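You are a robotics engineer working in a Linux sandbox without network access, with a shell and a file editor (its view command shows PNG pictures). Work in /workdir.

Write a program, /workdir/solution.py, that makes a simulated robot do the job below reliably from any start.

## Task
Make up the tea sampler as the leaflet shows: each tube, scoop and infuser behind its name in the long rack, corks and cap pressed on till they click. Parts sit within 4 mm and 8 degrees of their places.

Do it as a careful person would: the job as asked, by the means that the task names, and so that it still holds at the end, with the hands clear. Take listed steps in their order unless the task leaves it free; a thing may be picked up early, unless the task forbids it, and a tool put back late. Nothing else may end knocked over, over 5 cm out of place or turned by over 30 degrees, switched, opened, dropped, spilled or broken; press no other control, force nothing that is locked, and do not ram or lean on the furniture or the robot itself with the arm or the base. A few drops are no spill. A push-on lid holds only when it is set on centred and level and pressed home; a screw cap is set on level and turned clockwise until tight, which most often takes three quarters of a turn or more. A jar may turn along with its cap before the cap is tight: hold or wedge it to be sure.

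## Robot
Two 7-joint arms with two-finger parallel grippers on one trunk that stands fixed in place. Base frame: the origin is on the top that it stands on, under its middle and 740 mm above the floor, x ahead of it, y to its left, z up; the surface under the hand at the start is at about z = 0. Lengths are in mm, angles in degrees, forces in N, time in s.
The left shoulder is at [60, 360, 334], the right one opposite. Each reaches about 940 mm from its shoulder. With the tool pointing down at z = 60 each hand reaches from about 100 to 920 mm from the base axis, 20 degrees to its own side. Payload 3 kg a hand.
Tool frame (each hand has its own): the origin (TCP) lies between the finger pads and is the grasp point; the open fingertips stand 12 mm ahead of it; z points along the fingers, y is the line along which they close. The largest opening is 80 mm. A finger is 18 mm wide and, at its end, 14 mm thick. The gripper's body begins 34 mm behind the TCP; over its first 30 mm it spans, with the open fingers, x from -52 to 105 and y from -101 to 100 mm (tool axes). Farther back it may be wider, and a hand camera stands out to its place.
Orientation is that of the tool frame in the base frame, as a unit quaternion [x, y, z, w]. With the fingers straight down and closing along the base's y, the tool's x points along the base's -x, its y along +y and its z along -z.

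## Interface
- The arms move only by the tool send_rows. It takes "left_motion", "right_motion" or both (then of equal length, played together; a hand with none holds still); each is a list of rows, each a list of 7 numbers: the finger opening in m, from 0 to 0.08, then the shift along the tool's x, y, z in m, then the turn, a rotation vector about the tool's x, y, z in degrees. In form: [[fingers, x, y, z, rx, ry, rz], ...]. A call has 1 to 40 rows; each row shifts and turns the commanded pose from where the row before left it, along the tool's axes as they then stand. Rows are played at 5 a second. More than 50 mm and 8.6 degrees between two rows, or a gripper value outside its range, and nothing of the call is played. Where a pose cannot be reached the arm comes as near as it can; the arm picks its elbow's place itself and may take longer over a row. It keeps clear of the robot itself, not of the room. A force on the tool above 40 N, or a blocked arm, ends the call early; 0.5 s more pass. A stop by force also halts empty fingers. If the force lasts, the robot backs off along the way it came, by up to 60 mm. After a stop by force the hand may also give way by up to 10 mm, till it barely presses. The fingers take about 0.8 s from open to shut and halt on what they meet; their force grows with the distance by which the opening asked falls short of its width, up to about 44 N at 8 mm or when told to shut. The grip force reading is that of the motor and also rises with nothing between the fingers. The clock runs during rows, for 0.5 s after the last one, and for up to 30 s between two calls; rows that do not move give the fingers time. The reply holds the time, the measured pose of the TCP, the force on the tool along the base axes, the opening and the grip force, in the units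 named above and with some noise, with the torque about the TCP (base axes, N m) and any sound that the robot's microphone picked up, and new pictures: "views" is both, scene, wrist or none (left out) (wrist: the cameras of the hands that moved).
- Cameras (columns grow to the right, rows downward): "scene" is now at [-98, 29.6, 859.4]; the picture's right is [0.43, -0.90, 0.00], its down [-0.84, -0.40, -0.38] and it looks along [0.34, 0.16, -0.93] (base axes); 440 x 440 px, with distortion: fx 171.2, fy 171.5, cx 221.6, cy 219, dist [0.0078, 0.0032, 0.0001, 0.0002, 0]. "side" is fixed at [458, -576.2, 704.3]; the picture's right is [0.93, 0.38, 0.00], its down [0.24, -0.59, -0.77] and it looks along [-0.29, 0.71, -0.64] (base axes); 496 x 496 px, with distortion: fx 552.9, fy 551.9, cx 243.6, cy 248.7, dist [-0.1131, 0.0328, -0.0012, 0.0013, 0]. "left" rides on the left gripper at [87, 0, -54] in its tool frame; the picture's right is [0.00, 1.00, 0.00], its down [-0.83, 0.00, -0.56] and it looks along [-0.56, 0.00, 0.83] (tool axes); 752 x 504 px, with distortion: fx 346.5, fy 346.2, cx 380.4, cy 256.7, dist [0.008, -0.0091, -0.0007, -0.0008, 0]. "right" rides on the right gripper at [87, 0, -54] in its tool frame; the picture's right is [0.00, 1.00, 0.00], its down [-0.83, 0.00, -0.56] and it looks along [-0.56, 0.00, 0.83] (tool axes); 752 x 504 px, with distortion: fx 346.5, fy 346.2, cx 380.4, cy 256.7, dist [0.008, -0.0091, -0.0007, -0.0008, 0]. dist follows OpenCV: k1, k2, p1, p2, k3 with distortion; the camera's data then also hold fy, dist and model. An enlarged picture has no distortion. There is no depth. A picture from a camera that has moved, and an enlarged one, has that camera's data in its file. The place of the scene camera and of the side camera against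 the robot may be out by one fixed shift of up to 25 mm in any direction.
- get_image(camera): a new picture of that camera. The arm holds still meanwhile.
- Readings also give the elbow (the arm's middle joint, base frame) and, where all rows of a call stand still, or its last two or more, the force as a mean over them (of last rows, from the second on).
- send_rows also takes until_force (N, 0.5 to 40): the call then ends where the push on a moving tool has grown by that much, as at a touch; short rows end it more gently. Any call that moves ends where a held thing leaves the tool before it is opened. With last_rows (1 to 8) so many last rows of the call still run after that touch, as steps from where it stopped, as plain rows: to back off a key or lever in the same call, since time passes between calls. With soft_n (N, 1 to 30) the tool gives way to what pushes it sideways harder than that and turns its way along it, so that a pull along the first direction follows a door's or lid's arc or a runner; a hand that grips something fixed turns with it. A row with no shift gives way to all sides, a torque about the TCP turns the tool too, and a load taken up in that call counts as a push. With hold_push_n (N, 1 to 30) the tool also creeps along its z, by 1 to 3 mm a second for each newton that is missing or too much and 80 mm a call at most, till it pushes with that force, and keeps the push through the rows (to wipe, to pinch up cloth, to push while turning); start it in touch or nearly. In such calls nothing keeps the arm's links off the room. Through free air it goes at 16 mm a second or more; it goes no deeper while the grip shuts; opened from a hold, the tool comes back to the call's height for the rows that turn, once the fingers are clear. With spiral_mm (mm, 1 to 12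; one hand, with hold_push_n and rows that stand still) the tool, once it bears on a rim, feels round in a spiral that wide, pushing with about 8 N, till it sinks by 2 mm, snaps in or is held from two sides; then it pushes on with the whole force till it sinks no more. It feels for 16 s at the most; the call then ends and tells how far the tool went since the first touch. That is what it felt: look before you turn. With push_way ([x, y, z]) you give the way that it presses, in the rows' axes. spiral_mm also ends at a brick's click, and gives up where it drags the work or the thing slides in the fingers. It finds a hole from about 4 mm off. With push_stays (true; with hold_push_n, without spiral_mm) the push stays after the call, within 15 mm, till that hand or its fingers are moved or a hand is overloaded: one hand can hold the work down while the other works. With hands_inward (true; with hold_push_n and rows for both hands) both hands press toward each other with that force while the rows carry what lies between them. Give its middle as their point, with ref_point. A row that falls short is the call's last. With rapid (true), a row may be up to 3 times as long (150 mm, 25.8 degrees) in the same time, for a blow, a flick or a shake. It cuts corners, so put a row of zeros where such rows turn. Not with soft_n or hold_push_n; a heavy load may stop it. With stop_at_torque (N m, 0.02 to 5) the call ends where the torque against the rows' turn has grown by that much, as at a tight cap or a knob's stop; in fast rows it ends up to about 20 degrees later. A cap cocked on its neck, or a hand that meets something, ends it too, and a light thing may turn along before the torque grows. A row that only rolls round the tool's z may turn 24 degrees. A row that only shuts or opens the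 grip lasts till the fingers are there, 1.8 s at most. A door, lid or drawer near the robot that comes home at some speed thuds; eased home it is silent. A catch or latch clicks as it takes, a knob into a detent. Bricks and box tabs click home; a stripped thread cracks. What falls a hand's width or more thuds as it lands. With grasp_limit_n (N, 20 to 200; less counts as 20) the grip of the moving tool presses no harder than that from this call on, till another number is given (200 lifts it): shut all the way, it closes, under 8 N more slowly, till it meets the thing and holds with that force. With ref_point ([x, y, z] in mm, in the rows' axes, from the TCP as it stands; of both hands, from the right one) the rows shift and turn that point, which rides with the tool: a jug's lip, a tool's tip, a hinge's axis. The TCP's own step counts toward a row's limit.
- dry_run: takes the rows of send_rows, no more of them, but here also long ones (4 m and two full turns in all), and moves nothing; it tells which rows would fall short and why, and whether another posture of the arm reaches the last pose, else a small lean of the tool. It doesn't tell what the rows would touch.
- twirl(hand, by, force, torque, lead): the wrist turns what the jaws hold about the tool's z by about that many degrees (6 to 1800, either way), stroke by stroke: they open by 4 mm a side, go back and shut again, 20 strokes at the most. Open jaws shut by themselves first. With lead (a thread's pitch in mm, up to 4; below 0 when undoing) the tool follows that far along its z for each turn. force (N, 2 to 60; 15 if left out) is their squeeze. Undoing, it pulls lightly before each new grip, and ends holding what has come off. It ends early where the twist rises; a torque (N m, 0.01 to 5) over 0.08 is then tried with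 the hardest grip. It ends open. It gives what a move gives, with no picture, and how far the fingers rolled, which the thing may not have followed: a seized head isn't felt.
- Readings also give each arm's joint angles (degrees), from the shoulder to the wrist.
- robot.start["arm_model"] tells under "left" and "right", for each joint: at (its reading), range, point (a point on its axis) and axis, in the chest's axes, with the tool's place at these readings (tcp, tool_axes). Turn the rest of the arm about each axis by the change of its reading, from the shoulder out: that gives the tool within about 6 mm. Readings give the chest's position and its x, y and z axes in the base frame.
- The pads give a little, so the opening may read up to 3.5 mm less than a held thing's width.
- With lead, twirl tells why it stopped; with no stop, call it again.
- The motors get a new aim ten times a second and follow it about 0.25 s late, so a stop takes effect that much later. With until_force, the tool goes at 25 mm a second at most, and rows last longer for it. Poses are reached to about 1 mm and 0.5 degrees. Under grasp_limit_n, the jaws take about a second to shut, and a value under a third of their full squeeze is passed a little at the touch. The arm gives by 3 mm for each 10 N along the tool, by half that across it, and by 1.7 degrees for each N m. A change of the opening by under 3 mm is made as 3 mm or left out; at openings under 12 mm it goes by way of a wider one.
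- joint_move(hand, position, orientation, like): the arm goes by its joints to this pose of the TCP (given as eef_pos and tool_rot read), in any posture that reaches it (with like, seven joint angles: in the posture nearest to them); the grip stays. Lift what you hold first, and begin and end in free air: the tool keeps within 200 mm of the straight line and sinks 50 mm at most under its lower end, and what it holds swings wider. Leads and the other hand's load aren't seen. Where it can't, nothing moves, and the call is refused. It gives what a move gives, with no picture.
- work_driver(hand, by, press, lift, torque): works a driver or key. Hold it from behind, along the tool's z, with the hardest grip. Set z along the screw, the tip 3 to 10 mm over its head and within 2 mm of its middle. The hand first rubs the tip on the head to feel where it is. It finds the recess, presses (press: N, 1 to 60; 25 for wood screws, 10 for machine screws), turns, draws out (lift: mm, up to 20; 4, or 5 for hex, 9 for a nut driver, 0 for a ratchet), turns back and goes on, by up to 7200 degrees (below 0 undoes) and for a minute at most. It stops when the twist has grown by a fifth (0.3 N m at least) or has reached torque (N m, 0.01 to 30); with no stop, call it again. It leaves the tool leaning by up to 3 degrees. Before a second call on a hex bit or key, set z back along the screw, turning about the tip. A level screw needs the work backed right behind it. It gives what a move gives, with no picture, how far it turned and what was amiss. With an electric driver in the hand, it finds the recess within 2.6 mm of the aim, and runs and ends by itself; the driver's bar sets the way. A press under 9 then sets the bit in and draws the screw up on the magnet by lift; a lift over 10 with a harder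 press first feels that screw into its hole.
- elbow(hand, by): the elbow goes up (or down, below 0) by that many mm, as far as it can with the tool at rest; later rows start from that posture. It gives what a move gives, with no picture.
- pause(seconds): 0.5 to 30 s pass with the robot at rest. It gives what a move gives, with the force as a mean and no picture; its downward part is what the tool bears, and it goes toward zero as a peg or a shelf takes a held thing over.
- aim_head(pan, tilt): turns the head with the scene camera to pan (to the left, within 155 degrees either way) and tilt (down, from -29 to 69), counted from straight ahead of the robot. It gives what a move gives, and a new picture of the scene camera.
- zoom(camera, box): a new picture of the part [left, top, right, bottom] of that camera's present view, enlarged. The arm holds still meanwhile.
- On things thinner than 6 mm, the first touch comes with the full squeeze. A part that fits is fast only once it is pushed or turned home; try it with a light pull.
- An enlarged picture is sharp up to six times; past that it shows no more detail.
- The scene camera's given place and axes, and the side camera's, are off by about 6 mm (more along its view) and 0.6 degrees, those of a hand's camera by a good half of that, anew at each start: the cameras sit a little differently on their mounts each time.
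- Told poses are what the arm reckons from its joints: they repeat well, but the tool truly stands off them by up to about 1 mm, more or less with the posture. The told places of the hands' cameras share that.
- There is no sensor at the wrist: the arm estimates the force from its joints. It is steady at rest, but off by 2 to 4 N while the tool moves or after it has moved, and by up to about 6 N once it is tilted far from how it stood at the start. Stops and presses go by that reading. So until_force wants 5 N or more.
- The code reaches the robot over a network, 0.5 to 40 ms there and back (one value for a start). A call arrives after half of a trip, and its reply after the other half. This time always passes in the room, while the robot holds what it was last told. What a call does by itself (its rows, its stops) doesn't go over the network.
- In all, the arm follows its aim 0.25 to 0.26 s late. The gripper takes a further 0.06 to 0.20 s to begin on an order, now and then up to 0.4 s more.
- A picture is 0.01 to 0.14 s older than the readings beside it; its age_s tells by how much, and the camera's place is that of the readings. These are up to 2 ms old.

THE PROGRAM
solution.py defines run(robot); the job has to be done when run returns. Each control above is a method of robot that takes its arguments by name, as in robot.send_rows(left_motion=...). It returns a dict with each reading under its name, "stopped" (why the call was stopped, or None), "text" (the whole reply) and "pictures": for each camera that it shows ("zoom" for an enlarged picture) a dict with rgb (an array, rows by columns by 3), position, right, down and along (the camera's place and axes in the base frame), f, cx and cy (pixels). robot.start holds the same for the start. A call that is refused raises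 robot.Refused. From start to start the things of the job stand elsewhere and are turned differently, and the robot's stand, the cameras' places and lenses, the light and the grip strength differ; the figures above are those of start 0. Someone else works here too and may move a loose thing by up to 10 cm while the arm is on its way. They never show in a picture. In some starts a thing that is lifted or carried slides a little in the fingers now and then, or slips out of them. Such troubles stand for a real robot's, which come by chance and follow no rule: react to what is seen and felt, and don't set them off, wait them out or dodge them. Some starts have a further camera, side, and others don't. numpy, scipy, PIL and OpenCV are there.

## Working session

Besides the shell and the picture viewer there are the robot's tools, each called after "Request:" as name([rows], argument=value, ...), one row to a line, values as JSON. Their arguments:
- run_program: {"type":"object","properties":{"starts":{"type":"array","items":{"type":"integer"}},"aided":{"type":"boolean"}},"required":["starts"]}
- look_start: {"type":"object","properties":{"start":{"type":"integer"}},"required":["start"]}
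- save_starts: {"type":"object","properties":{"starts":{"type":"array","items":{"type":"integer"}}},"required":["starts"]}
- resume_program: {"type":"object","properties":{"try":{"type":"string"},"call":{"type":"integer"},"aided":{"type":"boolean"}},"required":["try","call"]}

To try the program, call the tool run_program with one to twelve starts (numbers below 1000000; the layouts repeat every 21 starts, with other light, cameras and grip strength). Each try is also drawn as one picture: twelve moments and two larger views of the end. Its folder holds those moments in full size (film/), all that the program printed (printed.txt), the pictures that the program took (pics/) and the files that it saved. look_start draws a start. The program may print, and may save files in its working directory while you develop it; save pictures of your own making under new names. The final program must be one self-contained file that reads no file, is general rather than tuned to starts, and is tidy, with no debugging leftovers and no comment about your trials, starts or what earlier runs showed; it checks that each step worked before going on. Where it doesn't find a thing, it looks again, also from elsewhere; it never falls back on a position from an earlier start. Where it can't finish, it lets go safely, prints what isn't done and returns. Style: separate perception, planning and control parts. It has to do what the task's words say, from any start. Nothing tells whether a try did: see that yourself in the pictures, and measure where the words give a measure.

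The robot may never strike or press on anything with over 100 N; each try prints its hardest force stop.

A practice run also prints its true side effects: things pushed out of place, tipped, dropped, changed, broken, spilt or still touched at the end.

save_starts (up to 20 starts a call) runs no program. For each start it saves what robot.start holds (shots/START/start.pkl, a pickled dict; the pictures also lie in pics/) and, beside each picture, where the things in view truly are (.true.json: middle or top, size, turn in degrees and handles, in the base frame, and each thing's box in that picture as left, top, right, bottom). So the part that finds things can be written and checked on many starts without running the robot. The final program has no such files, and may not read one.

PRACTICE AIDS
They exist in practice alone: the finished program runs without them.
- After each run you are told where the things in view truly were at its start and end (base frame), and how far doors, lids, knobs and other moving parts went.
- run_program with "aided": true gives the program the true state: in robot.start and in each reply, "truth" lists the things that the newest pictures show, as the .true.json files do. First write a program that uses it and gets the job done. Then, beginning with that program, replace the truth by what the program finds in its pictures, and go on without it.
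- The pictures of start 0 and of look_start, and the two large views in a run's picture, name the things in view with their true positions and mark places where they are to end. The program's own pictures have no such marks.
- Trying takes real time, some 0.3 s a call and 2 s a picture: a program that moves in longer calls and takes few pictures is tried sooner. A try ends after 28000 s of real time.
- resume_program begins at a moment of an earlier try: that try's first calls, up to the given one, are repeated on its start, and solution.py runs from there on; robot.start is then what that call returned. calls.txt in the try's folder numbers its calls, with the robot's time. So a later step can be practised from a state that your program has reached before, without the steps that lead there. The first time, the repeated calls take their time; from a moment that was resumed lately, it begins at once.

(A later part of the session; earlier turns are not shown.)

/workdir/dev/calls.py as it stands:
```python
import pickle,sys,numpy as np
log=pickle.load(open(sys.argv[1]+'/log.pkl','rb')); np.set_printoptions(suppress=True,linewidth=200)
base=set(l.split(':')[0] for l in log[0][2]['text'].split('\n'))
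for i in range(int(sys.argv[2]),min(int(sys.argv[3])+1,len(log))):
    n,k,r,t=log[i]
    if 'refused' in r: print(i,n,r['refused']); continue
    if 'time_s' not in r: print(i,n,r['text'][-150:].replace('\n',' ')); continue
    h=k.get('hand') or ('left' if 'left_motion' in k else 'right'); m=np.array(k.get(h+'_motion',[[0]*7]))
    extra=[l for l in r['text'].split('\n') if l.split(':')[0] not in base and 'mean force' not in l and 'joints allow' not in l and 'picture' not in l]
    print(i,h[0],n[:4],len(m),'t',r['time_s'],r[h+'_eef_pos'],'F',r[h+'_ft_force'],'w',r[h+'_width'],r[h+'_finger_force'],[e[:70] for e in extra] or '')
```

Request:
run_program(starts=[147,149,153,159,163,151,154,155,162,166,167,150])

```text
start 147: the program ran to its end; ended at 1111 s after 669 calls; force stops 0; side effects: none; picture: runs/027_start147/film.png
truly, at the start (base frame, mm): sampler rack middle [203.0, 181.0, 21.0], turned -93.0 degrees; mint tube middle [233.0, -157.0, 56.0], turned -113.0 degrees; rose tube middle [176.0, 466.0, 56.0], turned -82.0 degrees; chamomile tube middle [302.0, -213.0, 56.0], turned -89.0 degrees; lavender tube middle [184.0, 581.0, 56.0], turned -108.0 degrees; marigold tube middle [234.0, -215.0, 56.0], turned -65.0 degrees; cornflower tube middle [252.0, 577.0, 56.0], turned -84.0 degrees; rosehip tube middle [180.0, 524.0, 56.0], turned -97.0 degrees; cinnamon tube middle [231.0, -99.0, 56.0], turned -104.0 degrees; tea scoop middle [248.0, 519.0, 60.0], turned -94.0 degrees; stick infuser middle [301.0, -156.0, 56.0], turned -88.0 degrees; cork stopper middle [16.0, 224.0, 14.0], turned 165.0 degrees; cork stopper middle [389.0, 484.0, 14.0], turned -12.0 degrees; cork stopper middle [356.0, 62.0, 14.0], turned 12.0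 degrees; cork stopper middle [96.0, 231.0, 14.0], turned 128.0 degrees; cork stopper middle [75.0, 62.0, 14.0], turned -3.0 degrees
truly, at the end (base frame, mm): sampler rack middle [203.0, 181.0, 21.0], turned -93.0 degrees; mint tube middle [209.0, 307.0, 62.0], turned -161.0 degrees; rose tube middle [207.0, 271.0, 62.0], turned -157.0 degrees; chamomile tube middle [205.0, 235.0, 62.0], turned -151.0 degrees; lavender tube middle [204.0, 199.0, 62.0], turned 150.0 degrees; marigold tube middle [202.0, 162.0, 62.0], turned -146.0 degrees; cornflower tube middle [199.0, 127.0, 62.0], turned -176.0 degrees; rosehip tube middle [198.0, 92.0, 62.0], turned 110.0 degrees; cinnamon tube middle [196.0, 55.0, 62.0], turned -32.0 degrees; tea scoop middle [211.0, 343.0, 66.0], turned -90.0 degrees; stick infuser middle [195.0, 18.0, 62.0], turned -137.0 degrees; cork stopper middle [207.0, 271.0, 114.0], turned 170.0 degrees; cork stopper middle [196.0, 55.0, 114.0], turned -73.0 degrees; cork stopper middle [204.0, 199.0, 114.0], turned 100.0 degrees; cork stopper middle [199.0, 127.0, 114.0], turned 168.0 degrees; cork stopper middle [202.0, 162.0, 114.0], turned -78.0 degrees
The tea sampler is made up.

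start 149: the program ran to its end; ended at 958 s after 626 calls; force stops 0; side effects: none; picture: runs/027_start149/film.png
truly, at the start (base frame, mm): sampler rack middle [308.0, 224.0, 21.0], turned -87.0 degrees; mint tube middle [273.0, -127.0, 56.0], turned -123.0 degrees; rose tube middle [334.0, 486.0, 56.0], turned -82.0 degrees; chamomile tube middle [333.0, -193.0, 56.0], turned -99.0 degrees; lavender tube middle [343.0, 602.0, 56.0], turned -108.0 degrees; marigold tube middle [265.0, -184.0, 56.0], turned -75.0 degrees; cornflower tube middle [410.0, 597.0, 56.0], turned -84.0 degrees; rosehip tube middle [338.0, 544.0, 56.0], turned -97.0 degrees; cinnamon tube middle [281.0, -69.0, 56.0], turned -114.0 degrees; tea scoop middle [406.0, 539.0, 60.0], turned -94.0 degrees; stick infuser middle [340.0, -136.0, 56.0], turned -98.0 degrees; cork stopper middle [152.0, 448.0, 14.0], turned -68.0 degrees; cork stopper middle [173.0, 193.0, 14.0], turned 37.0 degrees; cork stopper middle [399.0, 270.0, 14.0], turned 31.0 degrees; cork stopper middle [418.0, 187.0, 14.0], turned 15.0 degrees; cork stopper middle [177.0, 88.0, 14.0], turned -143.0 degrees
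truly, at the end (base frame, mm): sampler rack middle [308.0, 224.0, 21.0], turned -87.0 degrees; mint tube middle [303.0, 350.0, 62.0], turned -15.0 degrees; rose tube middle [304.0, 313.0, 62.0], turned -130.0 degrees; chamomile tube middle [306.0, 277.0, 62.0], turned -7.0 degrees; lavender tube middle [308.0, 243.0, 62.0], turned -165.0 degrees; marigold tube middle [309.0, 206.0, 62.0], turned 63.0 degrees; cornflower tube middle [310.0, 170.0, 62.0], turned -126.0 degrees; rosehip tube middle [312.0, 135.0, 62.0], turned -169.0 degrees; cinnamon tube middle [314.0, 98.0, 62.0], turned -81.0 degrees; tea scoop middle [302.0, 386.0, 66.0], turned -86.0 degrees; stick infuser middle [316.0, 61.0, 62.0], turned -72.0 degrees; cork stopper middle [314.0, 98.0, 114.0], turned 8.0 degrees; cork stopper middle [306.0, 277.0, 114.0], turned 22.0 degrees; cork stopper middle [304.0, 313.0, 114.0], turned -11.0 degrees; cork stopper middle [308.0, 243.0, 114.0], turned 38.0 degrees; cork stopper middle [309.0, 206.0, 114.0], turned -139.0 degrees
The tea sampler is made up.

start 153: the program ran to its end; ended at 1155 s after 760 calls; force stops 0; side effects: none; picture: runs/027_start153/film.png
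truly, at the start (base frame, mm): sampler rack middle [266.0, 19.0, 21.0], turned -88.0 degrees; mint tube middle [272.0, -291.0, 56.0], turned -118.0 degrees; rose tube middle [341.0, 274.0, 56.0], turned -69.0 degrees; chamomile tube middle [337.0, -352.0, 56.0], turned -94.0 degrees; lavender tube middle [323.0, 389.0, 56.0], turned -95.0 degrees; marigold tube middle [269.0, -349.0, 56.0], turned -70.0 degrees; cornflower tube middle [390.0, 399.0, 56.0], turned -71.0 degrees; rosehip tube middle [332.0, 331.0, 56.0], turned -84.0 degrees; cinnamon tube middle [275.0, -233.0, 56.0], turned -109.0 degrees; tea scoop middle [399.0, 342.0, 60.0], turned -81.0 degrees; stick infuser middle [340.0, -294.0, 56.0], turned -93.0 degrees; cork stopper middle [357.0, 97.0, 14.0], turned 129.0 degrees; cork stopper middle [150.0, -29.0, 14.0], turned -69.0 degrees; cork stopper middle [141.0, 256.0, 14.0], turned -40.0 degrees; cork stopper middle [138.0, 92.0, 14.0], turned -117.0 degrees; cork stopper middle [386.0, -65.0, 14.0], turned -17.0 degrees
truly, at the end (base frame, mm): sampler rack middle [266.0, 19.0, 21.0], turned -88.0 degrees; mint tube middle [262.0, 145.0, 62.0], turned 139.0 degrees; rose tube middle [263.0, 109.0, 62.0], turned -67.0 degrees; chamomile tube middle [265.0, 73.0, 62.0], turned -11.0 degrees; lavender tube middle [265.0, 38.0, 62.0], turned -63.0 degrees; marigold tube middle [267.0, 1.0, 62.0], turned -48.0 degrees; cornflower tube middle [268.0, -36.0, 62.0], turned -138.0 degrees; rosehip tube middle [269.0, -71.0, 62.0], turned -136.0 degrees; cinnamon tube middle [270.0, -107.0, 62.0], turned -98.0 degrees; tea scoop middle [261.0, 182.0, 66.0], turned -88.0 degrees; stick infuser middle [272.0, -143.0, 62.0], turned -148.0 degrees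; cork stopper middle [263.0, 109.0, 114.0], turned 101.0 degrees; cork stopper middle [267.0, 1.0, 114.0], turned -61.0 degrees; cork stopper middle [269.0, -71.0, 114.0], turned -47.0 degrees; cork stopper middle [262.0, 145.0, 114.0], turned -130.0 degrees; cork stopper middle [268.0, -36.0, 114.0], turned -28.0 degrees
SETBACK cork mint 499 the cork is not where it was
SETBACK cork cinnamon 958 the fingers missed the cork
The tea sampler is made up.

start 159: the program ran to its end; ended at 1050 s after 664 calls; force stops 0; side effects: none; picture: runs/027_start159/film.png
truly, at the start (base frame, mm): sampler rack middle [267.0, 104.0, 21.0], turned -89.0 degrees; mint tube middle [287.0, -219.0, 56.0], turned -102.0 degrees; rose tube middle [300.0, 423.0, 56.0], turned -105.0 degrees; chamomile tube middle [366.0, -260.0, 56.0], turned -78.0 degrees; lavender tube middle [352.0, 527.0, 56.0], turned -131.0 degrees; marigold tube middle [300.0, -276.0, 56.0], turned -54.0 degrees; cornflower tube middle [413.0, 496.0, 56.0], turned -107.0 degrees; rosehip tube middle [326.0, 475.0, 56.0], turned -120.0 degrees; cinnamon tube middle [274.0, -162.0, 56.0], turned -93.0 degrees; tea scoop middle [387.0, 444.0, 60.0], turned -117.0 degrees; stick infuser middle [353.0, -204.0, 56.0], turned -77.0 degrees; cork stopper middle [168.0, 398.0, 14.0], turned -70.0 degrees; cork stopper middle [358.0, 141.0, 14.0], turned -2.0 degrees; cork stopper middle [114.0, 23.0, 14.0], turned -39.0 degrees; cork stopper middle [88.0, 84.0, 14.0], turned 109.0 degrees; cork stopper middle [403.0, -46.0, 14.0], turned -100.0 degrees
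truly, at the end (base frame, mm): sampler rack middle [267.0, 104.0, 21.0], turned -89.0 degrees; mint tube middle [263.0, 230.0, 62.0], turned -161.0 degrees; rose tube middle [264.0, 193.0, 62.0], turned -74.0 degrees; chamomile tube middle [265.0, 158.0, 62.0], turned 14.0 degrees; lavender tube middle [266.0, 121.0, 62.0], turned 141.0 degrees; marigold tube middle [266.0, 85.0, 62.0], turned 16.0 degrees; cornflower tube middle [268.0, 50.0, 62.0], turned -174.0 degrees; rosehip tube middle [268.0, 14.0, 62.0], turned 167.0 degrees; cinnamon tube middle [270.0, -22.0, 62.0], turned -92.0 degrees; tea scoop middle [263.0, 266.0, 66.0], turned -88.0 degrees; stick infuser middle [270.0, -59.0, 62.0], turned -45.0 degrees; cork stopper middle [270.0, -22.0, 114.0], turned -138.0 degrees; cork stopper middle [265.0, 158.0, 114.0], turned -30.0 degrees; cork stopper middle [266.0, 85.0, 114.0], turned 6.0 degrees; cork stopper middle [266.0, 121.0, 114.0], turned 132.0 degrees; cork stopper middle [268.0, 50.0, 114.0], turned -81.0 degrees
SETBACK cork marigold 607 the cork is not where it was
The tea sampler is made up.

start 163: the program ran to its end; ended at 1043 s after 657 calls; force stops 0; side effects: none; picture: runs/027_start163/film.png
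truly, at the start (base frame, mm): sampler rack middle [260.0, 220.0, 21.0], turned -90.0 degrees; mint tube middle [275.0, -94.0, 56.0], turned -116.0 degrees; rose tube middle [178.0, 481.0, 56.0], turned -92.0 degrees; chamomile tube middle [342.0, -153.0, 56.0], turned -92.0 degrees; lavender tube middle [206.0, 594.0, 56.0], turned -118.0 degrees; marigold tube middle [274.0, -152.0, 56.0], turned -68.0 degrees; cornflower tube middle [272.0, 577.0, 56.0], turned -94.0 degrees; rosehip tube middle [192.0, 537.0, 56.0], turned -107.0 degrees; cinnamon tube middle [276.0, -36.0, 56.0], turned -107.0 degrees; tea scoop middle [258.0, 521.0, 60.0], turned -104.0 degrees; stick infuser middle [343.0, -96.0, 56.0], turned -91.0 degrees; cork stopper middle [453.0, 381.0, 14.0], turned -91.0 degrees; cork stopper middle [396.0, 114.0, 14.0], turned 134.0 degrees; cork stopper middle [391.0, 313.0, 14.0], turned 83.0 degrees; cork stopper middle [358.0, 567.0, 14.0], turned 11.0 degrees; cork stopper middle [123.0, 168.0, 14.0], turned -176.0 degrees
truly, at the end (base frame, mm): sampler rack middle [260.0, 220.0, 21.0], turned -90.0 degrees; mint tube middle [259.0, 347.0, 62.0], turned 154.0 degrees; rose tube middle [260.0, 310.0, 62.0], turned -154.0 degrees; chamomile tube middle [260.0, 274.0, 62.0], turned -26.0 degrees; lavender tube middle [259.0, 238.0, 62.0], turned 146.0 degrees; marigold tube middle [260.0, 203.0, 62.0], turned -143.0 degrees; cornflower tube middle [260.0, 167.0, 62.0], turned 162.0 degrees; rosehip tube middle [260.0, 130.0, 62.0], turned 116.0 degrees; cinnamon tube middle [260.0, 95.0, 62.0], turned -92.0 degrees; tea scoop middle [260.0, 383.0, 66.0], turned -89.0 degrees; stick infuser middle [260.0, 57.0, 62.0], turned -75.0 degrees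; cork stopper middle [260.0, 310.0, 114.0], turned -24.0 degrees; cork stopper middle [260.0, 167.0, 114.0], turned 149.0 degrees; cork stopper middle [260.0, 274.0, 114.0], turned 98.0 degrees; cork stopper middle [259.0, 347.0, 114.0], turned -10.0 degrees; cork stopper middle [259.0, 238.0, 114.0], turned 156.0 degrees
The tea sampler is made up.

start 151: the program ran to its end; ended at 1107 s after 715 calls; force stops 0; side effects: none; picture: runs/027_start151/film.png
truly, at the start (base frame, mm): sampler rack middle [277.0, 242.0, 21.0], turned -86.0 degrees; mint tube middle [267.0, -60.0, 56.0], turned -112.0 degrees; rose tube middle [294.0, 512.0, 56.0], turned -55.0 degrees; chamomile tube middle [338.0, -114.0, 56.0], turned -88.0 degrees; lavender tube middle [248.0, 618.0, 56.0], turned -81.0 degrees; marigold tube middle [270.0, -118.0, 56.0], turned -64.0 degrees; cornflower tube middle [311.0, 645.0, 56.0], turned -57.0 degrees; rosehip tube middle [271.0, 565.0, 56.0], turned -70.0 degrees; cinnamon tube middle [264.0, -2.0, 56.0], turned -103.0 degrees; tea scoop middle [334.0, 592.0, 60.0], turned -67.0 degrees; stick infuser middle [335.0, -56.0, 56.0], turned -87.0 degrees; cork stopper middle [169.0, 93.0, 14.0], turned 120.0 degrees; cork stopper middle [404.0, 277.0, 14.0], turned -22.0 degrees; cork stopper middle [88.0, 223.0, 14.0], turned 176.0 degrees; cork stopper middle [402.0, 17.0, 14.0], turned -39.0 degrees; cork stopper middle [375.0, 159.0, 14.0], turned 149.0 degrees
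truly, at the end (base frame, mm): sampler rack middle [277.0, 242.0, 21.0], turned -86.0 degrees; mint tube middle [267.0, 368.0, 62.0], turned -167.0 degrees; rose tube middle [270.0, 332.0, 62.0], turned -108.0 degrees; chamomile tube middle [272.0, 296.0, 62.0], turned -24.0 degrees; lavender tube middle [276.0, 260.0, 62.0], turned -152.0 degrees; marigold tube middle [279.0, 224.0, 62.0], turned 16.0 degrees; cornflower tube middle [280.0, 188.0, 62.0], turned -137.0 degrees; rosehip tube middle [283.0, 152.0, 62.0], turned -170.0 degrees; cinnamon tube middle [287.0, 116.0, 62.0], turned -99.0 degrees; tea scoop middle [265.0, 404.0, 66.0], turned -84.0 degrees; stick infuser middle [289.0, 79.0, 62.0], turned -56.0 degrees; cork stopper middle [276.0, 260.0, 114.0], turned 138.0 degrees; cork stopper middle [267.0, 368.0, 114.0], turned -2.0 degrees; cork stopper middle [270.0, 332.0, 114.0], turned 163.0 degrees; cork stopper middle [279.0, 224.0, 114.0], turned -7.0 degrees; cork stopper middle [272.0, 296.0, 114.0], turned 109.0 degrees
SETBACK cornflower cornflower 343 stopped in row 4 (left hand): the held thing left 
SETBACK cork lavender 689 the fingers missed the cork
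The tea sampler is made up.

start 154: the program ran to its end; ended at 1184 s after 778 calls; force stops 0; side effects: none; picture: runs/027_start154/film.png
truly, at the start (base frame, mm): sampler rack middle [228.0, -20.0, 21.0], turned -83.0 degrees; mint tube middle [263.0, -346.0, 56.0], turned -124.0 degrees; rose tube middle [246.0, 235.0, 56.0], turned -90.0 degrees; chamomile tube middle [322.0, -413.0, 56.0], turned -100.0 degrees; lavender tube middle [271.0, 349.0, 56.0], turned -116.0 degrees; marigold tube middle [254.0, -403.0, 56.0], turned -76.0 degrees; cornflower tube middle [337.0, 334.0, 56.0], turned -92.0 degrees; rosehip tube middle [258.0, 292.0, 56.0], turned -105.0 degrees; cinnamon tube middle [272.0, -288.0, 56.0], turned -115.0 degrees; tea scoop middle [325.0, 278.0, 60.0], turned -102.0 degrees; stick infuser middle [330.0, -356.0, 56.0], turned -99.0 degrees; cork stopper middle [331.0, -35.0, 14.0], turned 81.0 degrees; cork stopper middle [455.0, -86.0, 14.0], turned 157.0 degrees; cork stopper middle [352.0, 147.0, 14.0], turned 90.0 degrees; cork stopper middle [419.0, -261.0, 14.0], turned 91.0 degrees; cork stopper middle [85.0, -125.0, 14.0], turned -17.0 degrees
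truly, at the end (base frame, mm): sampler rack middle [228.0, -20.0, 21.0], turned -83.0 degrees; mint tube middle [212.0, 105.0, 62.0], turned 124.0 degrees; rose tube middle [217.0, 69.0, 62.0], turned -113.0 degrees; chamomile tube middle [221.0, 34.0, 62.0], turned 131.0 degrees; lavender tube middle [227.0, -2.0, 62.0], turned -169.0 degrees; marigold tube middle [230.0, -37.0, 62.0], turned -173.0 degrees; cornflower tube middle [235.0, -74.0, 62.0], turned -124.0 degrees; rosehip tube middle [239.0, -109.0, 62.0], turned 113.0 degrees; cinnamon tube middle [245.0, -144.0, 62.0], turned -101.0 degrees; tea scoop middle [207.0, 142.0, 66.0], turned -85.0 degrees; stick infuser middle [336.0, -351.0, 56.0], turned -95.0 degrees; cork stopper middle [227.0, -2.0, 114.0], turned 26.0 degrees; cork stopper middle [235.0, -74.0, 114.0], turned 127.0 degrees; cork stopper middle [212.0, 105.0, 114.0], turned 97.0 degrees; cork stopper middle [245.0, -144.0, 114.0], turned 60.0 degrees; cork stopper middle [230.0, -37.0, 114.0], turned -11.0 degrees
SETBACK cork chamomile 525 the cork is not where it was
SETBACK infuser infuser 909 stopped in row 4 (left hand): the held thing left 
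SETBACK infuser infuser 962 something is in the way to the infuser
SETBACK infuser infuser 1015 something is in the way to the infuser
SETBACK infuser infuser 1069 something is in the way to the infuser
SETBACK infuser infuser 1120 the infuser is not where it was
SETBACK infuser infuser 1177 the infuser is not where it was
Stopped: the infuser is not where it was
Not done: infuser to the infuser hole; cap to the infuser hole

start 155: the program ran to its end; ended at 999 s after 663 calls; force stops 0; side effects: none; picture: runs/027_start155/film.png
truly, at the start (base frame, mm): sampler rack middle [259.0, 20.0, 21.0], turned 88.0 degrees; mint tube middle [256.0, -312.0, 56.0], turned -116.0 degrees; rose tube middle [264.0, 320.0, 56.0], turned -77.0 degrees; chamomile tube middle [323.0, -372.0, 56.0], turned -92.0 degrees; lavender tube middle [262.0, 436.0, 56.0], turned -103.0 degrees; marigold tube middle [255.0, -370.0, 56.0], turned -68.0 degrees; cornflower tube middle [330.0, 438.0, 56.0], turned -79.0 degrees; rosehip tube middle [263.0, 378.0, 56.0], turned -92.0 degrees; cinnamon tube middle [257.0, -254.0, 56.0], turned -107.0 degrees; tea scoop middle [331.0, 380.0, 60.0], turned -89.0 degrees; stick infuser middle [324.0, -314.0, 56.0], turned -91.0 degrees; cork stopper middle [404.0, 152.0, 14.0], turned 34.0 degrees; cork stopper middle [208.0, 256.0, 14.0], turned -107.0 degrees; cork stopper middle [133.0, -106.0, 14.0], turned -91.0 degrees; cork stopper middle [369.0, 61.0, 14.0], turned 162.0 degrees; cork stopper middle [162.0, 55.0, 14.0], turned 18.0 degrees
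truly, at the end (base frame, mm): sampler rack middle [259.0, 20.0, 21.0], turned 88.0 degrees; mint tube middle [255.0, -106.0, 62.0], turned -88.0 degrees; rose tube middle [256.0, -70.0, 62.0], turned -73.0 degrees; chamomile tube middle [258.0, -34.0, 62.0], turned -64.0 degrees; lavender tube middle [258.0, 2.0, 62.0], turned 27.0 degrees; marigold tube middle [260.0, 38.0, 62.0], turned -175.0 degrees; cornflower tube middle [262.0, 74.0, 62.0], turned -81.0 degrees; rosehip tube middle [262.0, 110.0, 62.0], turned 11.0 degrees; cinnamon tube middle [264.0, 147.0, 62.0], turned 117.0 degrees; tea scoop middle [253.0, -142.0, 66.0], turned 88.0 degrees; stick infuser middle [266.0, 183.0, 62.0], turned -16.0 degrees; cork stopper middle [262.0, 110.0, 114.0], turned 31.0 degrees; cork stopper middle [264.0, 147.0, 114.0], turned -48.0 degrees; cork stopper middle [258.0, -34.0, 114.0], turned -70.0 degrees; cork stopper middle [262.0, 74.0, 114.0], turned -150.0 degrees; cork stopper middle [260.0, 38.0, 114.0], turned 70.0 degrees
The tea sampler is made up.

start 162: the program ran to its end; ended at 1361 s after 804 calls; force stops 0; side effects: none; picture: runs/027_start162/film.png
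truly, at the start (base frame, mm): sampler rack middle [288.0, 229.0, 21.0], turned -94.0 degrees; mint tube middle [304.0, -90.0, 56.0], turned -139.0 degrees; rose tube middle [341.0, 490.0, 56.0], turned -71.0 degrees; chamomile tube middle [343.0, -170.0, 56.0], turned -115.0 degrees; lavender tube middle [327.0, 605.0, 56.0], turned -97.0 degrees; marigold tube middle [281.0, -143.0, 56.0], turned -91.0 degrees; cornflower tube middle [395.0, 613.0, 56.0], turned -73.0 degrees; rosehip tube middle [334.0, 548.0, 56.0], turned -86.0 degrees; cinnamon tube middle [328.0, -37.0, 56.0], turned -130.0 degrees; tea scoop middle [402.0, 556.0, 60.0], turned -83.0 degrees; stick infuser middle [367.0, -117.0, 56.0], turned -114.0 degrees; cork stopper middle [431.0, 224.0, 14.0], turned 121.0 degrees; cork stopper middle [182.0, 511.0, 14.0], turned 118.0 degrees; cork stopper middle [119.0, 185.0, 14.0], turned 107.0 degrees; cork stopper middle [386.0, 93.0, 14.0], turned 27.0 degrees; cork stopper middle [402.0, 292.0, 14.0], turned -91.0 degrees
truly, at the end (base frame, mm): sampler rack middle [288.0, 229.0, 21.0], turned -94.0 degrees; mint tube middle [296.0, 354.0, 62.0], turned -67.0 degrees; rose tube middle [294.0, 319.0, 62.0], turned -105.0 degrees; chamomile tube middle [291.0, 283.0, 62.0], turned -29.0 degrees; lavender tube middle [289.0, 247.0, 62.0], turned -170.0 degrees; marigold tube middle [287.0, 211.0, 62.0], turned -19.0 degrees; cornflower tube middle [284.0, 175.0, 62.0], turned -167.0 degrees; rosehip tube middle [282.0, 140.0, 62.0], turned -30.0 degrees; cinnamon tube middle [279.0, 103.0, 62.0], turned -119.0 degrees; tea scoop middle [260.0, 434.0, 10.0], turned 98.0 degrees; stick infuser middle [367.0, -117.0, 56.0], turned -114.0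 degrees; cork stopper middle [289.0, 247.0, 114.0], turned 145.0 degrees; cork stopper middle [296.0, 354.0, 114.0], turned 85.0 degrees; cork stopper middle [287.0, 211.0, 114.0], turned 88.0 degrees; cork stopper middle [284.0, 175.0, 114.0], turned 42.0 degrees; cork stopper middle [291.0, 283.0, 114.0], turned -94.0 degrees
SETBACK lavender lavender 267 stopped in row 4 (left hand): the held thing left 
SETBACK lavender lavender 326 stopped in row 4 (left hand): the held thing left 
SETBACK scoop scoop 1004 stopped in row 1 (left hand): the held thing left 
SETBACK scoop scoop 1081 the fingers missed the scoop
SETBACK scoop scoop 1148 the scoop is not where it was
SETBACK scoop scoop 1213 the scoop is not where it was
SETBACK scoop scoop 1278 the scoop is not where it was
SETBACK scoop scoop 1353 the fingers missed the scoop
Stopped: the fingers missed the scoop
Not done: scoop to the scoop hole; infuser to the infuser hole; cap to the infuser hole

start 166: the program ran to its end; ended at 124 s after 58 calls; force stops 0; side effects: none; picture: runs/027_start166/film.png
truly, at the start (base frame, mm): sampler rack middle [261.0, -32.0, 21.0], turned 82.0 degrees; mint tube middle [298.0, -391.0, 56.0], turned -96.0 degrees; rose tube middle [298.0, 250.0, 56.0], turned -91.0 degrees; chamomile tube middle [381.0, -423.0, 56.0], turned -72.0 degrees; lavender tube middle [325.0, 363.0, 56.0], turned -117.0 degrees; marigold tube middle [317.0, -445.0, 56.0], turned -48.0 degrees; cornflower tube middle [392.0, 347.0, 56.0], turned -93.0 degrees; rosehip tube middle [312.0, 306.0, 56.0], turned -106.0 degrees; cinnamon tube middle [278.0, -336.0, 56.0], turned -87.0 degrees; tea scoop middle [378.0, 290.0, 60.0], turned -103.0 degrees; stick infuser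 middle [362.0, -368.0, 56.0], turned -71.0 degrees; cork stopper middle [207.0, 356.0, 14.0], turned -25.0 degrees; cork stopper middle [45.0, 80.0, 14.0], turned 113.0 degrees; cork stopper middle [209.0, 262.0, 14.0], turned -9.0 degrees; cork stopper middle [396.0, 13.0, 14.0], turned 101.0 degrees; cork stopper middle [448.0, -222.0, 14.0], turned -24.0 degrees
truly, at the end (base frame, mm): sampler rack middle [261.0, -32.0, 21.0], turned 82.0 degrees; mint tube middle [298.0, -391.0, 56.0], turned -96.0 degrees; rose tube middle [298.0, 250.0, 56.0], turned -91.0 degrees; chamomile tube middle [381.0, -423.0, 56.0], turned -72.0 degrees; lavender tube middle [325.0, 363.0, 56.0], turned -117.0 degrees; marigold tube middle [317.0, -445.0, 56.0], turned -48.0 degrees; cornflower tube middle [392.0, 347.0, 56.0], turned -93.0 degrees; rosehip tube middle [312.0, 306.0, 56.0], turned -106.0 degrees; cinnamon tube middle [278.0, -336.0, 56.0], turned -87.0 degrees; tea scoop middle [378.0, 290.0, 60.0], turned -103.0 degrees; stick infuser middle [362.0, -368.0, 56.0], turned -71.0 degrees; cork stopper middle [207.0, 356.0, 14.0], turned -25.0 degrees; cork stopper middle [45.0, 80.0, 14.0], turned 113.0 degrees; cork stopper middle [209.0, 262.0, 14.0], turned -9.0 degrees; cork stopper middle [396.0, 13.0, 14.0], turned 101.0 degrees; cork stopper middle [448.0, -222.0, 14.0], turned -24.0 degrees
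SETBACK 116 out of reach
SETBACK 117 out of reach
SETBACK 118 out of reach
SETBACK 118 out of reach
SETBACK 119 out of reach
SETBACK 120 out of reach
Stopped: out of reach
Not done: mint to the mint hole; rose to the rose hole; chamomile to the chamomile hole; lavender to the lavender hole; marigold to the marigold hole; cornflower to the cornflower hole; rosehip to the rosehip hole; cinnamon to the cinnamon hole; cork to the mint hole; cork to the rose hole; cork to the chamomile hole; cork to the lavender hole; cork to the marigold hole; cork to the cornflower hole; cork to the rosehip hole; cork to the cinnamon hole; scoop to the scoop hole; infuser to the infuser hole; cap to the infuser hole

start 167: the program ran to its end; ended at 1029 s after 666 calls; force stops 0; side effects: none; picture: runs/027_start167/film.png
truly, at the start (base frame, mm): sampler rack middle [260.0, 28.0, 21.0], turned -91.0 degrees; mint tube middle [318.0, -323.0, 56.0], turned -86.0 degrees; rose tube middle [387.0, 284.0, 56.0], turned -71.0 degrees; chamomile tube middle [405.0, -341.0, 56.0], turned -62.0 degrees; lavender tube middle [373.0, 399.0, 56.0], turned -97.0 degrees; marigold tube middle [346.0, -374.0, 56.0], turned -38.0 degrees; cornflower tube middle [441.0, 407.0, 56.0], turned -73.0 degrees; rosehip tube middle [380.0, 342.0, 56.0], turned -86.0 degrees; cinnamon tube middle [290.0, -272.0, 56.0], turned -77.0 degrees; tea scoop middle [448.0, 350.0, 60.0], turned -83.0 degrees; stick infuser middle [377.0, -290.0, 56.0], turned -61.0 degrees; cork stopper middle [461.0, 140.0, 14.0], turned -55.0 degrees; cork stopper middle [93.0, -22.0, 14.0], turned 85.0 degrees; cork stopper middle [144.0, -15.0, 14.0], turned 113.0 degrees; cork stopper middle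 [431.0, -115.0, 14.0], turned -4.0 degrees; cork stopper middle [104.0, -110.0, 14.0], turned 173.0 degrees
truly, at the end (base frame, mm): sampler rack middle [260.0, 28.0, 21.0], turned -91.0 degrees; mint tube middle [262.0, 155.0, 62.0], turned 153.0 degrees; rose tube middle [262.0, 119.0, 62.0], turned -72.0 degrees; chamomile tube middle [261.0, 83.0, 62.0], turned -33.0 degrees; lavender tube middle [260.0, 46.0, 62.0], turned -149.0 degrees; marigold tube middle [260.0, 10.0, 62.0], turned 0.0 degrees; cornflower tube middle [260.0, -26.0, 62.0], turned -107.0 degrees; rosehip tube middle [258.0, -62.0, 62.0], turned -84.0 degrees; cinnamon tube middle [258.0, -98.0, 62.0], turned -128.0 degrees; tea scoop middle [264.0, 191.0, 66.0], turned -90.0 degrees; stick infuser middle [257.0, -135.0, 62.0], turned -135.0 degrees; cork stopper middle [262.0, 155.0, 114.0], turned -31.0 degrees; cork stopper middle [260.0, 46.0, 114.0], turned 3.0 degrees; cork stopper middle [261.0, 83.0, 115.0], turned 139.0 degrees; cork stopper middle [260.0, -26.0, 114.0], turned 25.0 degrees; cork stopper middle [258.0, -62.0, 114.0], turned -171.0 degrees
SETBACK rosehip rosehip 337 stopped in row 4 (right hand): the held thing left
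The tea sampler is made up.

start 150: the program ran to its end; ended at 1055 s after 672 calls; force stops 0; side effects: none; picture: runs/027_start150/film.png
truly, at the start (base frame, mm): sampler rack middle [260.0, 320.0, 21.0], turned -90.0 degrees; mint tube middle [280.0, -14.0, 56.0], turned -115.0 degrees; rose tube middle [164.0, 587.0, 56.0], turned -68.0 degrees; chamomile tube middle [348.0, -72.0, 56.0], turned -91.0 degrees; lavender tube middle [143.0, 701.0, 56.0], turned -94.0 degrees; marigold tube middle [280.0, -72.0, 56.0], turned -67.0 degrees; cornflower tube middle [210.0, 713.0, 56.0], turned -70.0 degrees; rosehip tube middle [154.0, 644.0, 56.0], turned -83.0 degrees; cinnamon tube middle [280.0, 44.0, 56.0], turned -106.0 degrees; tea scoop middle [221.0, 656.0, 60.0], turned -80.0 degrees; stick infuser middle [348.0, -14.0, 56.0], turned -90.0 degrees; cork stopper middle [529.0, 556.0, 14.0], turned 165.0 degrees; cork stopper middle [380.0, 111.0, 14.0], turned 141.0 degrees; cork stopper middle [421.0, 190.0, 14.0], turned 129.0 degrees; cork stopper middle [417.0, 521.0, 14.0], turned 150.0 degrees; cork stopper middle [88.0, 79.0, 14.0], turned 91.0 degrees
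truly, at the end (base frame, mm): sampler rack middle [260.0, 320.0, 21.0], turned -90.0 degrees; mint tube middle [260.0, 446.0, 62.0], turned 174.0 degrees; rose tube middle [260.0, 410.0, 62.0], turned -26.0 degrees; chamomile tube middle [260.0, 374.0, 62.0], turned -151.0 degrees; lavender tube middle [261.0, 337.0, 62.0], turned 74.0 degrees; marigold tube middle [261.0, 302.0, 62.0], turned -16.0 degrees; cornflower tube middle [260.0, 266.0, 62.0], turned -167.0 degrees; rosehip tube middle [260.0, 231.0, 62.0], turned -172.0 degrees; cinnamon tube middle [260.0, 194.0, 62.0], turned -92.0 degrees; tea scoop middle [261.0, 482.0, 66.0], turned -89.0 degrees; stick infuser middle [261.0, 156.0, 62.0], turned -61.0 degrees; cork stopper middle [260.0, 446.0, 114.0], turned 64.0 degrees; cork stopper middle [260.0, 266.0, 114.0], turned 155.0 degrees; cork stopper middle [261.0, 337.0, 114.0], turned 171.0 degrees; cork stopper middle [260.0, 410.0, 114.0], turned 135.0 degrees; cork stopper middle [260.0, 231.0, 114.0], turned 17.0 degrees
The tea sampler is made up.
```

```bash
cd /workdir; sort -n /tmp/pa.txt /tmp/pb.txt | cut -c1-200; echo; cat runs/027_start166/notes.txt | cut -c1-260 | tail -22; python3 dev/calls.py runs/027_start166 48 58 | cut -c1-220
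```

```text
4 470 kR30(4, 3)> scL-25(0.27)
6 503 kR30(8, -3)> DRAG(('left', 0) 1.00) kR-55(8, 3)(0.26)>
8 379 caL-10(0.50)
9 462 scL-25(0.23)
10 197 
11 521 kR25! laL50(0.45) kL-35(0.41) kR-20(0.46)
12 696 kL-55(8, 3)(0.49)> scL>
13 521 kL-45> scL-60(0.20)
14 126 
15 444 
16 979 kR15! roL50(0.45) scL-40(0.20) caR>
17 218 
18 126 
19 179 caR-55(4, 9)(0.15)!

34 route left 3
37 route right 2
40 see cap [-0.5 -0.5 -0.2] 1.0
43 see cap [-0.1 -0.2 -0.7] 1.0
43 lie 1.0 0 0
47 grip 19.8 [-0.  -0.1  0.4] [-2.87 -1.26 -2.05] 29.3
48 SHORT ["right hand out of reach, approached as far as the arm can: row 1 (row 1: the arm would meet the robot's body; short by 11.0 mm and 0.0 degrees)"]
48 SETBACK () out of reach
49 SHORT ["right hand out of reach, approached as far as the arm can: row 1 (row 1: the arm would meet the robot's body; short by 12.0 mm and 0.0 degrees)"]
49 SETBACK () out of reach
50 SHORT ["right hand out of reach, approached as far as the arm can: row 1 (row 1: the arm would meet the robot's body; short by 12.0 mm and 0.0 degrees)"]
50 SETBACK () out of reach
51 SHORT ["right hand out of reach, approached as far as the arm can: row 1 (row 1: the arm would meet the robot's body; short by 12.0 mm and 0.0 degrees)"]
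51 SETBACK () out of reach
52 SHORT ["right hand out of reach, approached as far as the arm can: row 1 (row 1: the arm would meet the robot's body; short by 12.0 mm and 0.0 degrees)"]
52 SETBACK () out of reach
53 SHORT ["right hand out of reach, approached as far as the arm can: row 1 (row 1: the arm would meet the robot's body; short by 12.0 mm and 0.0 degrees)"]
53 SETBACK () out of reach
54 SHORT ["right hand out of reach, approached as far as the arm can: row 1 (row 1: the arm would meet the robot's body; short by 12.0 mm and 0.0 degrees)"]
55 SHORT ["right hand out of reach, approached as far as the arm can: row 1 (row 1: the arm would meet the robot's body; short by 4.0 mm and 0.0 degrees)"]
58 SHORT ["right hand out of reach, approached as far as the arm can: row 1 (row 1: the arm would meet the robot's body; short by 12.0 mm and 0.0 degrees)"]
58 real 429 cpu 58
48 r send 4 t 116.0 [127.3, -261.7, 27.5] F [-3.0, -1.0, -2.3] w 19.8 29.4 ['right hand out of reach, approached as far as the arm can: row 1 (row ']
49 r send 4 t 116.7 [127.2, -261.8, 27.5] F [-3.0, -1.0, -2.4] w 19.8 28.9 ['right hand out of reach, approached as far as the arm can: row 1 (row ']
50 r send 4 t 117.5 [127.2, -261.8, 27.5] F [-3.0, -1.0, -2.4] w 19.8 29.3 ['right hand out of reach, approached as far as the arm can: row 1 (row ']
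51 r send 4 t 118.2 [127.2, -261.8, 27.5] F [-2.9, -1.0, -2.4] w 19.8 29.0 ['right hand out of reach, approached as far as the arm can: row 1 (row ']
52 r send 4 t 118.9 [127.2, -261.8, 27.5] F [-2.9, -1.0, -2.4] w 19.8 29.1 ['right hand out of reach, approached as far as the arm can: row 1 (row ']
53 r send 4 t 119.7 [127.2, -261.8, 27.5] F [-2.9, -1.0, -2.4] w 19.8 29.2 ['right hand out of reach, approached as far as the arm can: row 1 (row ']
54 r send 4 t 120.4 [127.2, -261.8, 27.5] F [-2.9, -1.0, -2.4] w 19.8 29.4 ['right hand out of reach, approached as far as the arm can: row 1 (row ']
55 r send 3 t 121.2 [127.2, -261.8, 27.5] F [-2.9, -1.0, -2.3] w 19.8 29.4 ['right hand out of reach, approached as far as the arm can: row 1 (row ']
56 r send 4 t 122.7 [127.2, -261.8, 27.4] F [-2.9, -1.0, -2.4] w 31.7 0.1 
57 r send 1 t 123.4 [127.2, -261.8, 27.4] F [-2.9, -1.0, -2.3] w 31.7 0.1 
58 r send 4 t 124.2 [127.2, -261.8, 27.4] F [-2.9, -1.0, -2.4] w 31.7 0.1 ['right hand out of reach, approached as far as the arm can: row 1 (row ']
```

```bash
cd /workdir && grep -A200 "CARRY infuser" runs/027_start154/notes.txt | grep -vE "route|stopper|again" | cut -c1-160 | head -50; echo; grep -A200 "CARRY scoop" runs/027_start162/notes.txt | grep -vE "route|stopper|again" | cut -c1-160 | head -40
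```

```text
602 CARRY infuser [ 330. -355.    6.] to infuser ('left', 0, False, (0, 0)) -15.0 -90.0 1.0 1.0 1.0
609 see infuser [-0.7 -0.5  0. ] 1.0
612 see infuser [ 0.3 -0.4 -0.1] 1.0
616 grip 17.5 [-0.4  0.6 -0.2] [0.9  1.25 1.49] 44.0
617 STOPPED send_rows stopped in row 4 (left hand): the held thing left the tool; the commanded pose is now the measured one
617 SETBACK ('infuser', 'infuser') stopped in row 4 (left hand): the held thing left the tool; the commanded pose is now the measured one
635 CARRY infuser [ 330. -356.    6.] to infuser ('left', 0, False, (0, 0)) -15.0 -90.0 1.0 1.0 1.0
643 see infuser [-0.7 -1.3  0. ] 0.42
646 see infuser [0.5 0.4 0. ] 0.42
649 SETBACK ('infuser', 'infuser') something is in the way to the infuser
666 CARRY infuser [ 330. -356.    6.] to infuser ('left', 0, False, (0, 0)) -60.0 -90.0 1.0 1.0 1.0
675 see infuser [-0.5 -0.2 -0. ] 0.28
678 see infuser [-1.2  0.  -0. ] 0.36
681 SETBACK ('infuser', 'infuser') something is in the way to the infuser
698 CARRY infuser [ 330. -356.    6.] to infuser ('left', 0, False, (0, 0)) 90.0 51.0 0.9 1.0 1.0
707 see infuser [ 0.1 -1.8 -0. ] 0.39
710 see infuser [ 0.3  0.3 -0. ] 0.19
713 SETBACK ('infuser', 'infuser') something is in the way to the infuser
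730 CARRY infuser [ 330. -356.    6.] to infuser ('left', 0, False, (0, 0)) 30.0 -90.0 0.98 1.0 1.0
740 see infuser [-2.7  0.7  0. ] 0.28
743 see infuser [-0.3 -2.6  0. ] 0.25
743 SETBACK ('infuser', 'infuser') the infuser is not where it was
761 CARRY infuser [ 330. -356.    6.] to infuser ('left', 0, False, (0, 0)) 150.0 120.0 0.87 1.0 0.83
771 see infuser [ 0.3 -0.1  0. ] 0.25
774 see infuser [0.8 1.1 0. ] 0.14
774 SETBACK ('infuser', 'infuser') the infuser is not where it was
778 real 2278 cpu 162

594 CARRY scoop [402. 556.   6.] to scoop ('left', 25, False, (0, 0)) 60.0 60.0 0.6 1.0 1.0
596 see scoop [ 0.6 -0.3 -0.2] 0.71
599 see scoop [-0.7  0.2  0. ] 0.65
603 grip 24.8 [ 0.2 -0.3  0.9] [-3.13  0.06 -1.7 ] 28.1
612 rack [0.4 1.  0. ] 1.0
616 rack [0.4 0.  0. ] 0.97
618 feel (0.0, 0.0) [ 0.7  0.5 58.3] [-1.3 -0.6  0.6]
621 feel (-1.7, 0.0) [ 1.3  2.1 58.6] [-1.9  0.6  1.4]
624 feel (1.7, 0.0) [-0.5 -1.2 58.6] [-2.3  1.4  1.5]
627 feel (-0.8, -1.6) [-0.5  1.9 58.1] [-2.3  1.1  1.8]
630 feel (-0.8, 1.6) [ 2.2 -0.2 58.5] [-3.   1.5 -0.9]
633 feel (0.8, -1.6) [-1.5  0.1 58.4] [-1.4 -0.4 -0.3]
636 feel (0.8, 1.6) [ 1.3 -1.2 58.2] [-1.9 -0.2  1. ]
639 feel (-2.6, -1.6) [-0.   3.  58.2] [-2.9  0.2  2. ]
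642 feel (-2.6, 1.6) [ 2.8  2.  57.8] [-2.4  0.   2.1]
645 feel (2.6, -1.6) [-2.4 -0.6 57.7] [-0.5 -0.2  1.2]
648 feel (2.6, 1.6) [-0.1 -2.9 57.4] [-1.   2.  -0.2]
651 feel (-3.4, 0.0) [ 2.1  3.  57.5] [-0.8  0.3 -0.5]
654 feel (3.4, 0.0) [-2.1 -2.8 57.9] [ 1.1 -1.   1.1]
657 feel (0.0, -3.2) [-2.5  1.7 57.6] [-1.4 -0.4  0.3]
660 feel (0.0, 3.2) [ 3.  -1.7 57.3] [-2.6 -0.6 -0.4]
663 feel (-1.7, -3.2) [-1.7  3.3 57.3] [-3.3 -0.8 -1. ]
666 feel (-1.7, 3.2) [ 3.3 -0.3 57.3] [-2.6  0.3  0.3]
667 STOPPED send_rows stopped in row 1 (left hand): the held thing left the tool; the commanded pose is now the measured one
667 SETBACK ('scoop', 'scoop') stopped in row 1 (left hand): the held thing left the tool; the commanded pose is now the measured one
668 HEARD thud
686 CARRY scoop [402. 556.   6.] to scoop ('left', 25, False, (0, 0)) 60.0 60.0 0.61 1.0 1.0
691 see scoop [-1.8  0.9 -0. ] 0.33
694 see scoop [1.  2.3 0.1] 0.42
698 grip 0.0 [-0.2 -0.1  0.6] [-1.96  1.    0.36] 22.0
699 SETBACK ('scoop', 'scoop') the fingers missed the scoop
715 CARRY scoop [402. 556.   6.] to scoop ('left', 25, False, (0, 0)) 60.0 60.0 0.61 1.0 1.0
720 see scoop [-2.2 -0.3  0. ] 0.33
723 see scoop [ 1.   2.  -0.3] 0.31
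723 SETBACK ('scoop', 'scoop') the scoop is not where it was
739 CARRY scoop [402. 556.   6.] to scoop ('left', -25, False, (0, 0)) -120.0 -120.0 0.6 1.0 0.5
744 see scoop [ 0.5 -1.2 -0. ] 0.31
747 see scoop [ 0.5 -0.5 -0.1] 0.27
747 SETBACK ('scoop', 'scoop') the scoop is not where it was
763 CARRY scoop [402. 556.   6.] to None ('left', 0, False, (0, 0)) 157.5 157.5 1.0 1.0 1.0
```

```bash
cd /workdir && python3 dev/calls.py runs/027_start162 603 622 | cut -c1-200; ls runs/027_start162/pics | tail -22 | tr '\n' ' '; echo; python3 dev/calls.py runs/027_start154 615 620 | cut -c1-200;  python3 dev/calls.py runs/027_start154 646 650 | cut -c1-200; ls runs/027_start154/pics | grep png | tail -50 | tr '\n' ' '; cat dev/data.py
```

```text
603 l send 2 t 945.3 [401.9, 555.5, 98.6] F [-3.4, 0.0, -1.6] w 24.8 28.1 
604 l send 4 t 946.6 [401.5, 554.8, 148.8] F [-2.2, 0.8, -2.8] w 15.7 27.6 
605 l send 4 t 948.0 [401.3, 554.5, 242.1] F [-0.4, 0.9, -0.8] w 15.7 27.7 
606 l join 1 t 949.1 [375.2, 497.2, 277.6] F [-1.1, 1.6, -0.3] w 15.7 27.8 
607 l join 1 t 950.2 [348.0, 445.8, 284.1] F [-1.0, 0.5, 1.4] w 15.7 27.9 
608 l join 1 t 951.1 [334.3, 425.5, 278.6] F [-0.5, -1.8, -0.9] w 15.7 27.5 
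609 l join 1 t 952.1 [321.5, 408.3, 269.5] F [-2.1, -0.1, 0.7] w 15.7 28.3 
610 l join 1 t 953.0 [309.3, 397.6, 256.0] F [-2.2, -0.7, 0.0] w 15.7 28.3 
611 l join 1 t 954.0 [298.7, 390.8, 241.8] F [-0.8, -1.3, 0.2] w 15.7 28.0 
612 l send 2 t 954.9 [298.7, 390.8, 241.8] F [-1.0, -1.5, -0.1] w 15.7 28.0 
613 dry_run every row is in reach
614 l send 3 t 956.0 [298.4, 391.9, 183.8] F [-1.3, 0.6, -0.9] w 15.7 28.1 
615 dry_run every row is in reach
616 l send 2 t 956.9 [298.3, 391.8, 184.0] F [-1.5, 0.6, -1.0] w 15.7 28.5 
617 l send 2 t 957.9 [296.9, 393.6, 162.2] F [-1.5, -1.6, 0.7] w 15.7 27.6 
618 l send 20 t 958.9 [297.1, 394.1, 162.0] F [-1.3, -0.6, 0.6] w 15.7 28.1 ['stopped in row 2 (left hand): the force on the tool changed by as much']
619 l send 1 t 959.6 [296.3, 393.8, 167.6] F [-1.8, 0.0, -0.8] w 15.7 28.1 
620 l send 1 t 960.3 [297.4, 395.7, 167.4] F [-2.6, -0.2, -0.8] w 15.7 28.6 
621 l send 22 t 961.6 [297.7, 395.7, 162.3] F [-1.9, 0.6, 1.4] w 15.7 27.9 ['stopped in row 4 (left hand): the force on the tool changed by as much']
622 l send 1 t 962.3 [297.7, 394.6, 168.0] F [-2.5, 0.9, 0.2] w 15.7 28.3 
815_right.json 815_right.png 821_left.json 821_left.png 824_left.json 824_left.png 828_left.json 828_left.png 830_left.json 830_left.png 832_left.json 832_left.png 836_right.json 836_right.png 838_right.json 838_right.png 840_right.json 840_right.png 846_left.json 846_left.png 849_left.json 849_left.png 
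615 l send 7 t 906.1 [329.3, -355.6, 95.7] F [0.9, 1.3, 1.3] w 29.3 0.0 
616 l send 2 t 907.3 [329.3, -355.7, 95.8] F [0.8, 1.4, 1.5] w 17.5 44.0 
617 l send 4 t 908.6 [329.5, -355.8, 146.1] F [-0.2, -0.4, -0.5] w 0.0 31.2 ['stopped in row 4 (left hand): the held thing left the tool; the comman']
618 l send 1 t 909.4 [329.4, -355.9, 145.9] F [-0.2, -0.4, -0.3] w 0.0 31.0 
619 l send 4 t 910.7 [330.4, -355.2, 240.1] F [1.6, -0.5, 1.9] w 0.0 30.7 
620 l join 1 t 913.0 [477.9, -71.1, 324.6] F [-1.3, 0.6, 2.8] w 0.0 30.9 
646 l send 2 t 959.9 [329.4, -356.5, 146.1] F [0.3, -1.4, 0.6] w 29.3 0.2 
647 l send 2 t 960.9 [329.6, -356.5, 128.0] F [1.4, -0.1, 1.7] w 29.3 0.0 
648 dry_run every row is in reach
649 l send 7 t 962.2 [329.7, -356.8, 118.0] F [0.2, 0.0, 2.0] w 29.3 0.1 ['stopped in row 4 (left hand): the force on the tool changed by as much']
650 l send 2 t 963.2 [329.8, -356.2, 145.4] F [0.9, 0.6, 1.6] w 29.3 0.1 
601_left.png 620_right.png 623_right.png 631_right.png 635_right.png 640_right.png 650_left.png 652_left.png 659_left.png 662_left.png 673_left.png 676_left.png 678_left.png 682_right.png 684_right.png 686_right.png 694_left.png 697_left.png 706_left.png 708_left.png 710_left.png 714_right.png 716_right.png 718_right.png 727_left.png 730_left.png 739_left.png 741_left.png 743_left.png 747_right.png 749_right.png 751_right.png 760_left.png 763_left.png 771_left.png 774_left.png 776_left.png 780_right.png 782_right.png 784_right.png 794_left.png 797_left.png 803_left.png 805_left.png 808_left.png 812_right.png 814_right.png 816_right.png 826_left.png 829_left.png import pickle, glob, os, json, cv2, numpy as np
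def shots(run):
    """yield (index, tag, camera, picture dict, last readings)"""
    log=pickle.load(open(run+'/log.pkl','rb'))
    files=sorted(glob.glob(run+'/pics/*.png')); byn={}
    metas=[(f,json.load(open(f[:-4]+'.json'))) for f in files]
    last=None; k=0; out=[]
    for i,(n,a,r,t) in enumerate(log):
        if 'left_eef_pos' in r: last=r
        for cam,p in r['pics'].items():
            for j,(f,m) in enumerate(metas):
                if f.endswith('_'+cam+'.png') and np.allclose(m['position'],p['position']) and m.get('age_s')==p.get('age_s') and m['f']==p['f'] and m['cx']==p['cx']:
                    metas.pop(j); pic=dict(p); pic['file']=f
                    out.append((i,t,a.get('camera',cam),pic,last)); break
    return out
def withrgb(p):
    p=dict(p); p['rgb']=cv2.imread(p['file'])[:,:,::-1].copy(); return p
def truth(run):
    log=pickle.load(open(run+'/log.pkl','rb')); return log[0][2].get('truth')
def src(*names):
    return ''.join(open(f).read() for f in sorted(glob.glob('/workdir/dev/src/*.py')) if not names or any(os.path.basename(f).startswith(n) for n in names))
def views(G,run,hand,tags=None,mount=np.zeros(6)):
    out=[]
    for i,t,c,p,r in shots(run):
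        if c==hand and (tags is None or t in tags):
            v=G['View'](withrgb(p),np.array(r[c+'_eef_pos']),r[c+'_width'],mount); v.index=i; v.tag=t; v.file=p['file']; v.r=r; out.append(v)
    return out
def draw(view,outlines,centre=None,half=60,size=400,gain=1.0):
    uv=[view.project(o.points if hasattr(o,'points') else o) for o in outlines]
    c=np.concatenate(uv).mean(0) if centre is None else view.project(centre)
    s=size/(2*half); M=np.array([[s,0,size/2-s*c[0]],[0,s,size/2-s*c[1]]])
    im=cv2.warpAffine(np.clip(view.rgb*gain,0,255).astype(np.uint8)[:,:,::-1].copy(),M,(size,size),flags=cv2.INTER_CUBIC)
    for k,U in enumerate(uv):
        for u in U: cv2.circle(im,tuple(np.round(((u-c)*s+size/2)*4).astype(int).tolist()),5,[(0,255,0),(255,0,255),(255,255,0)][k%3],-1,cv2.LINE_AA,2)
    return im
def survey(G,n,tags=('survey',)):
    M=pickle.load(open('/workdir/dev/m13.pkl','rb'))[n]; run='/workdir/runs/%s_start%d'%('013' if n<33 else '014',n)
    return [v for h in ('left','right') for v in views(G,run,h,tags,M[h])],truth(run),M['pose']
def mounts(run):
    import re
    t=open(run+'/notes.txt').read(); m=re.findall(r'calibrated \[([^\]]*)\]',t); return {h:np.array(x.replace(',',' ').split(),float)[:6] for h,x in zip(('right','left'),m)}
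def view_at(G,run,*calls):
    M=mounts(run); out={}
    for i,t,c,p,r in shots(run):
        if i in calls and c in M:
            v=G['View'](withrgb(p),np.array(r[c+'_eef_pos']),r[c+'_width'],M[c]); v.index=i; v.r=r; v.hand=c; out[i]=v
    return [out[i] for i in calls]
```

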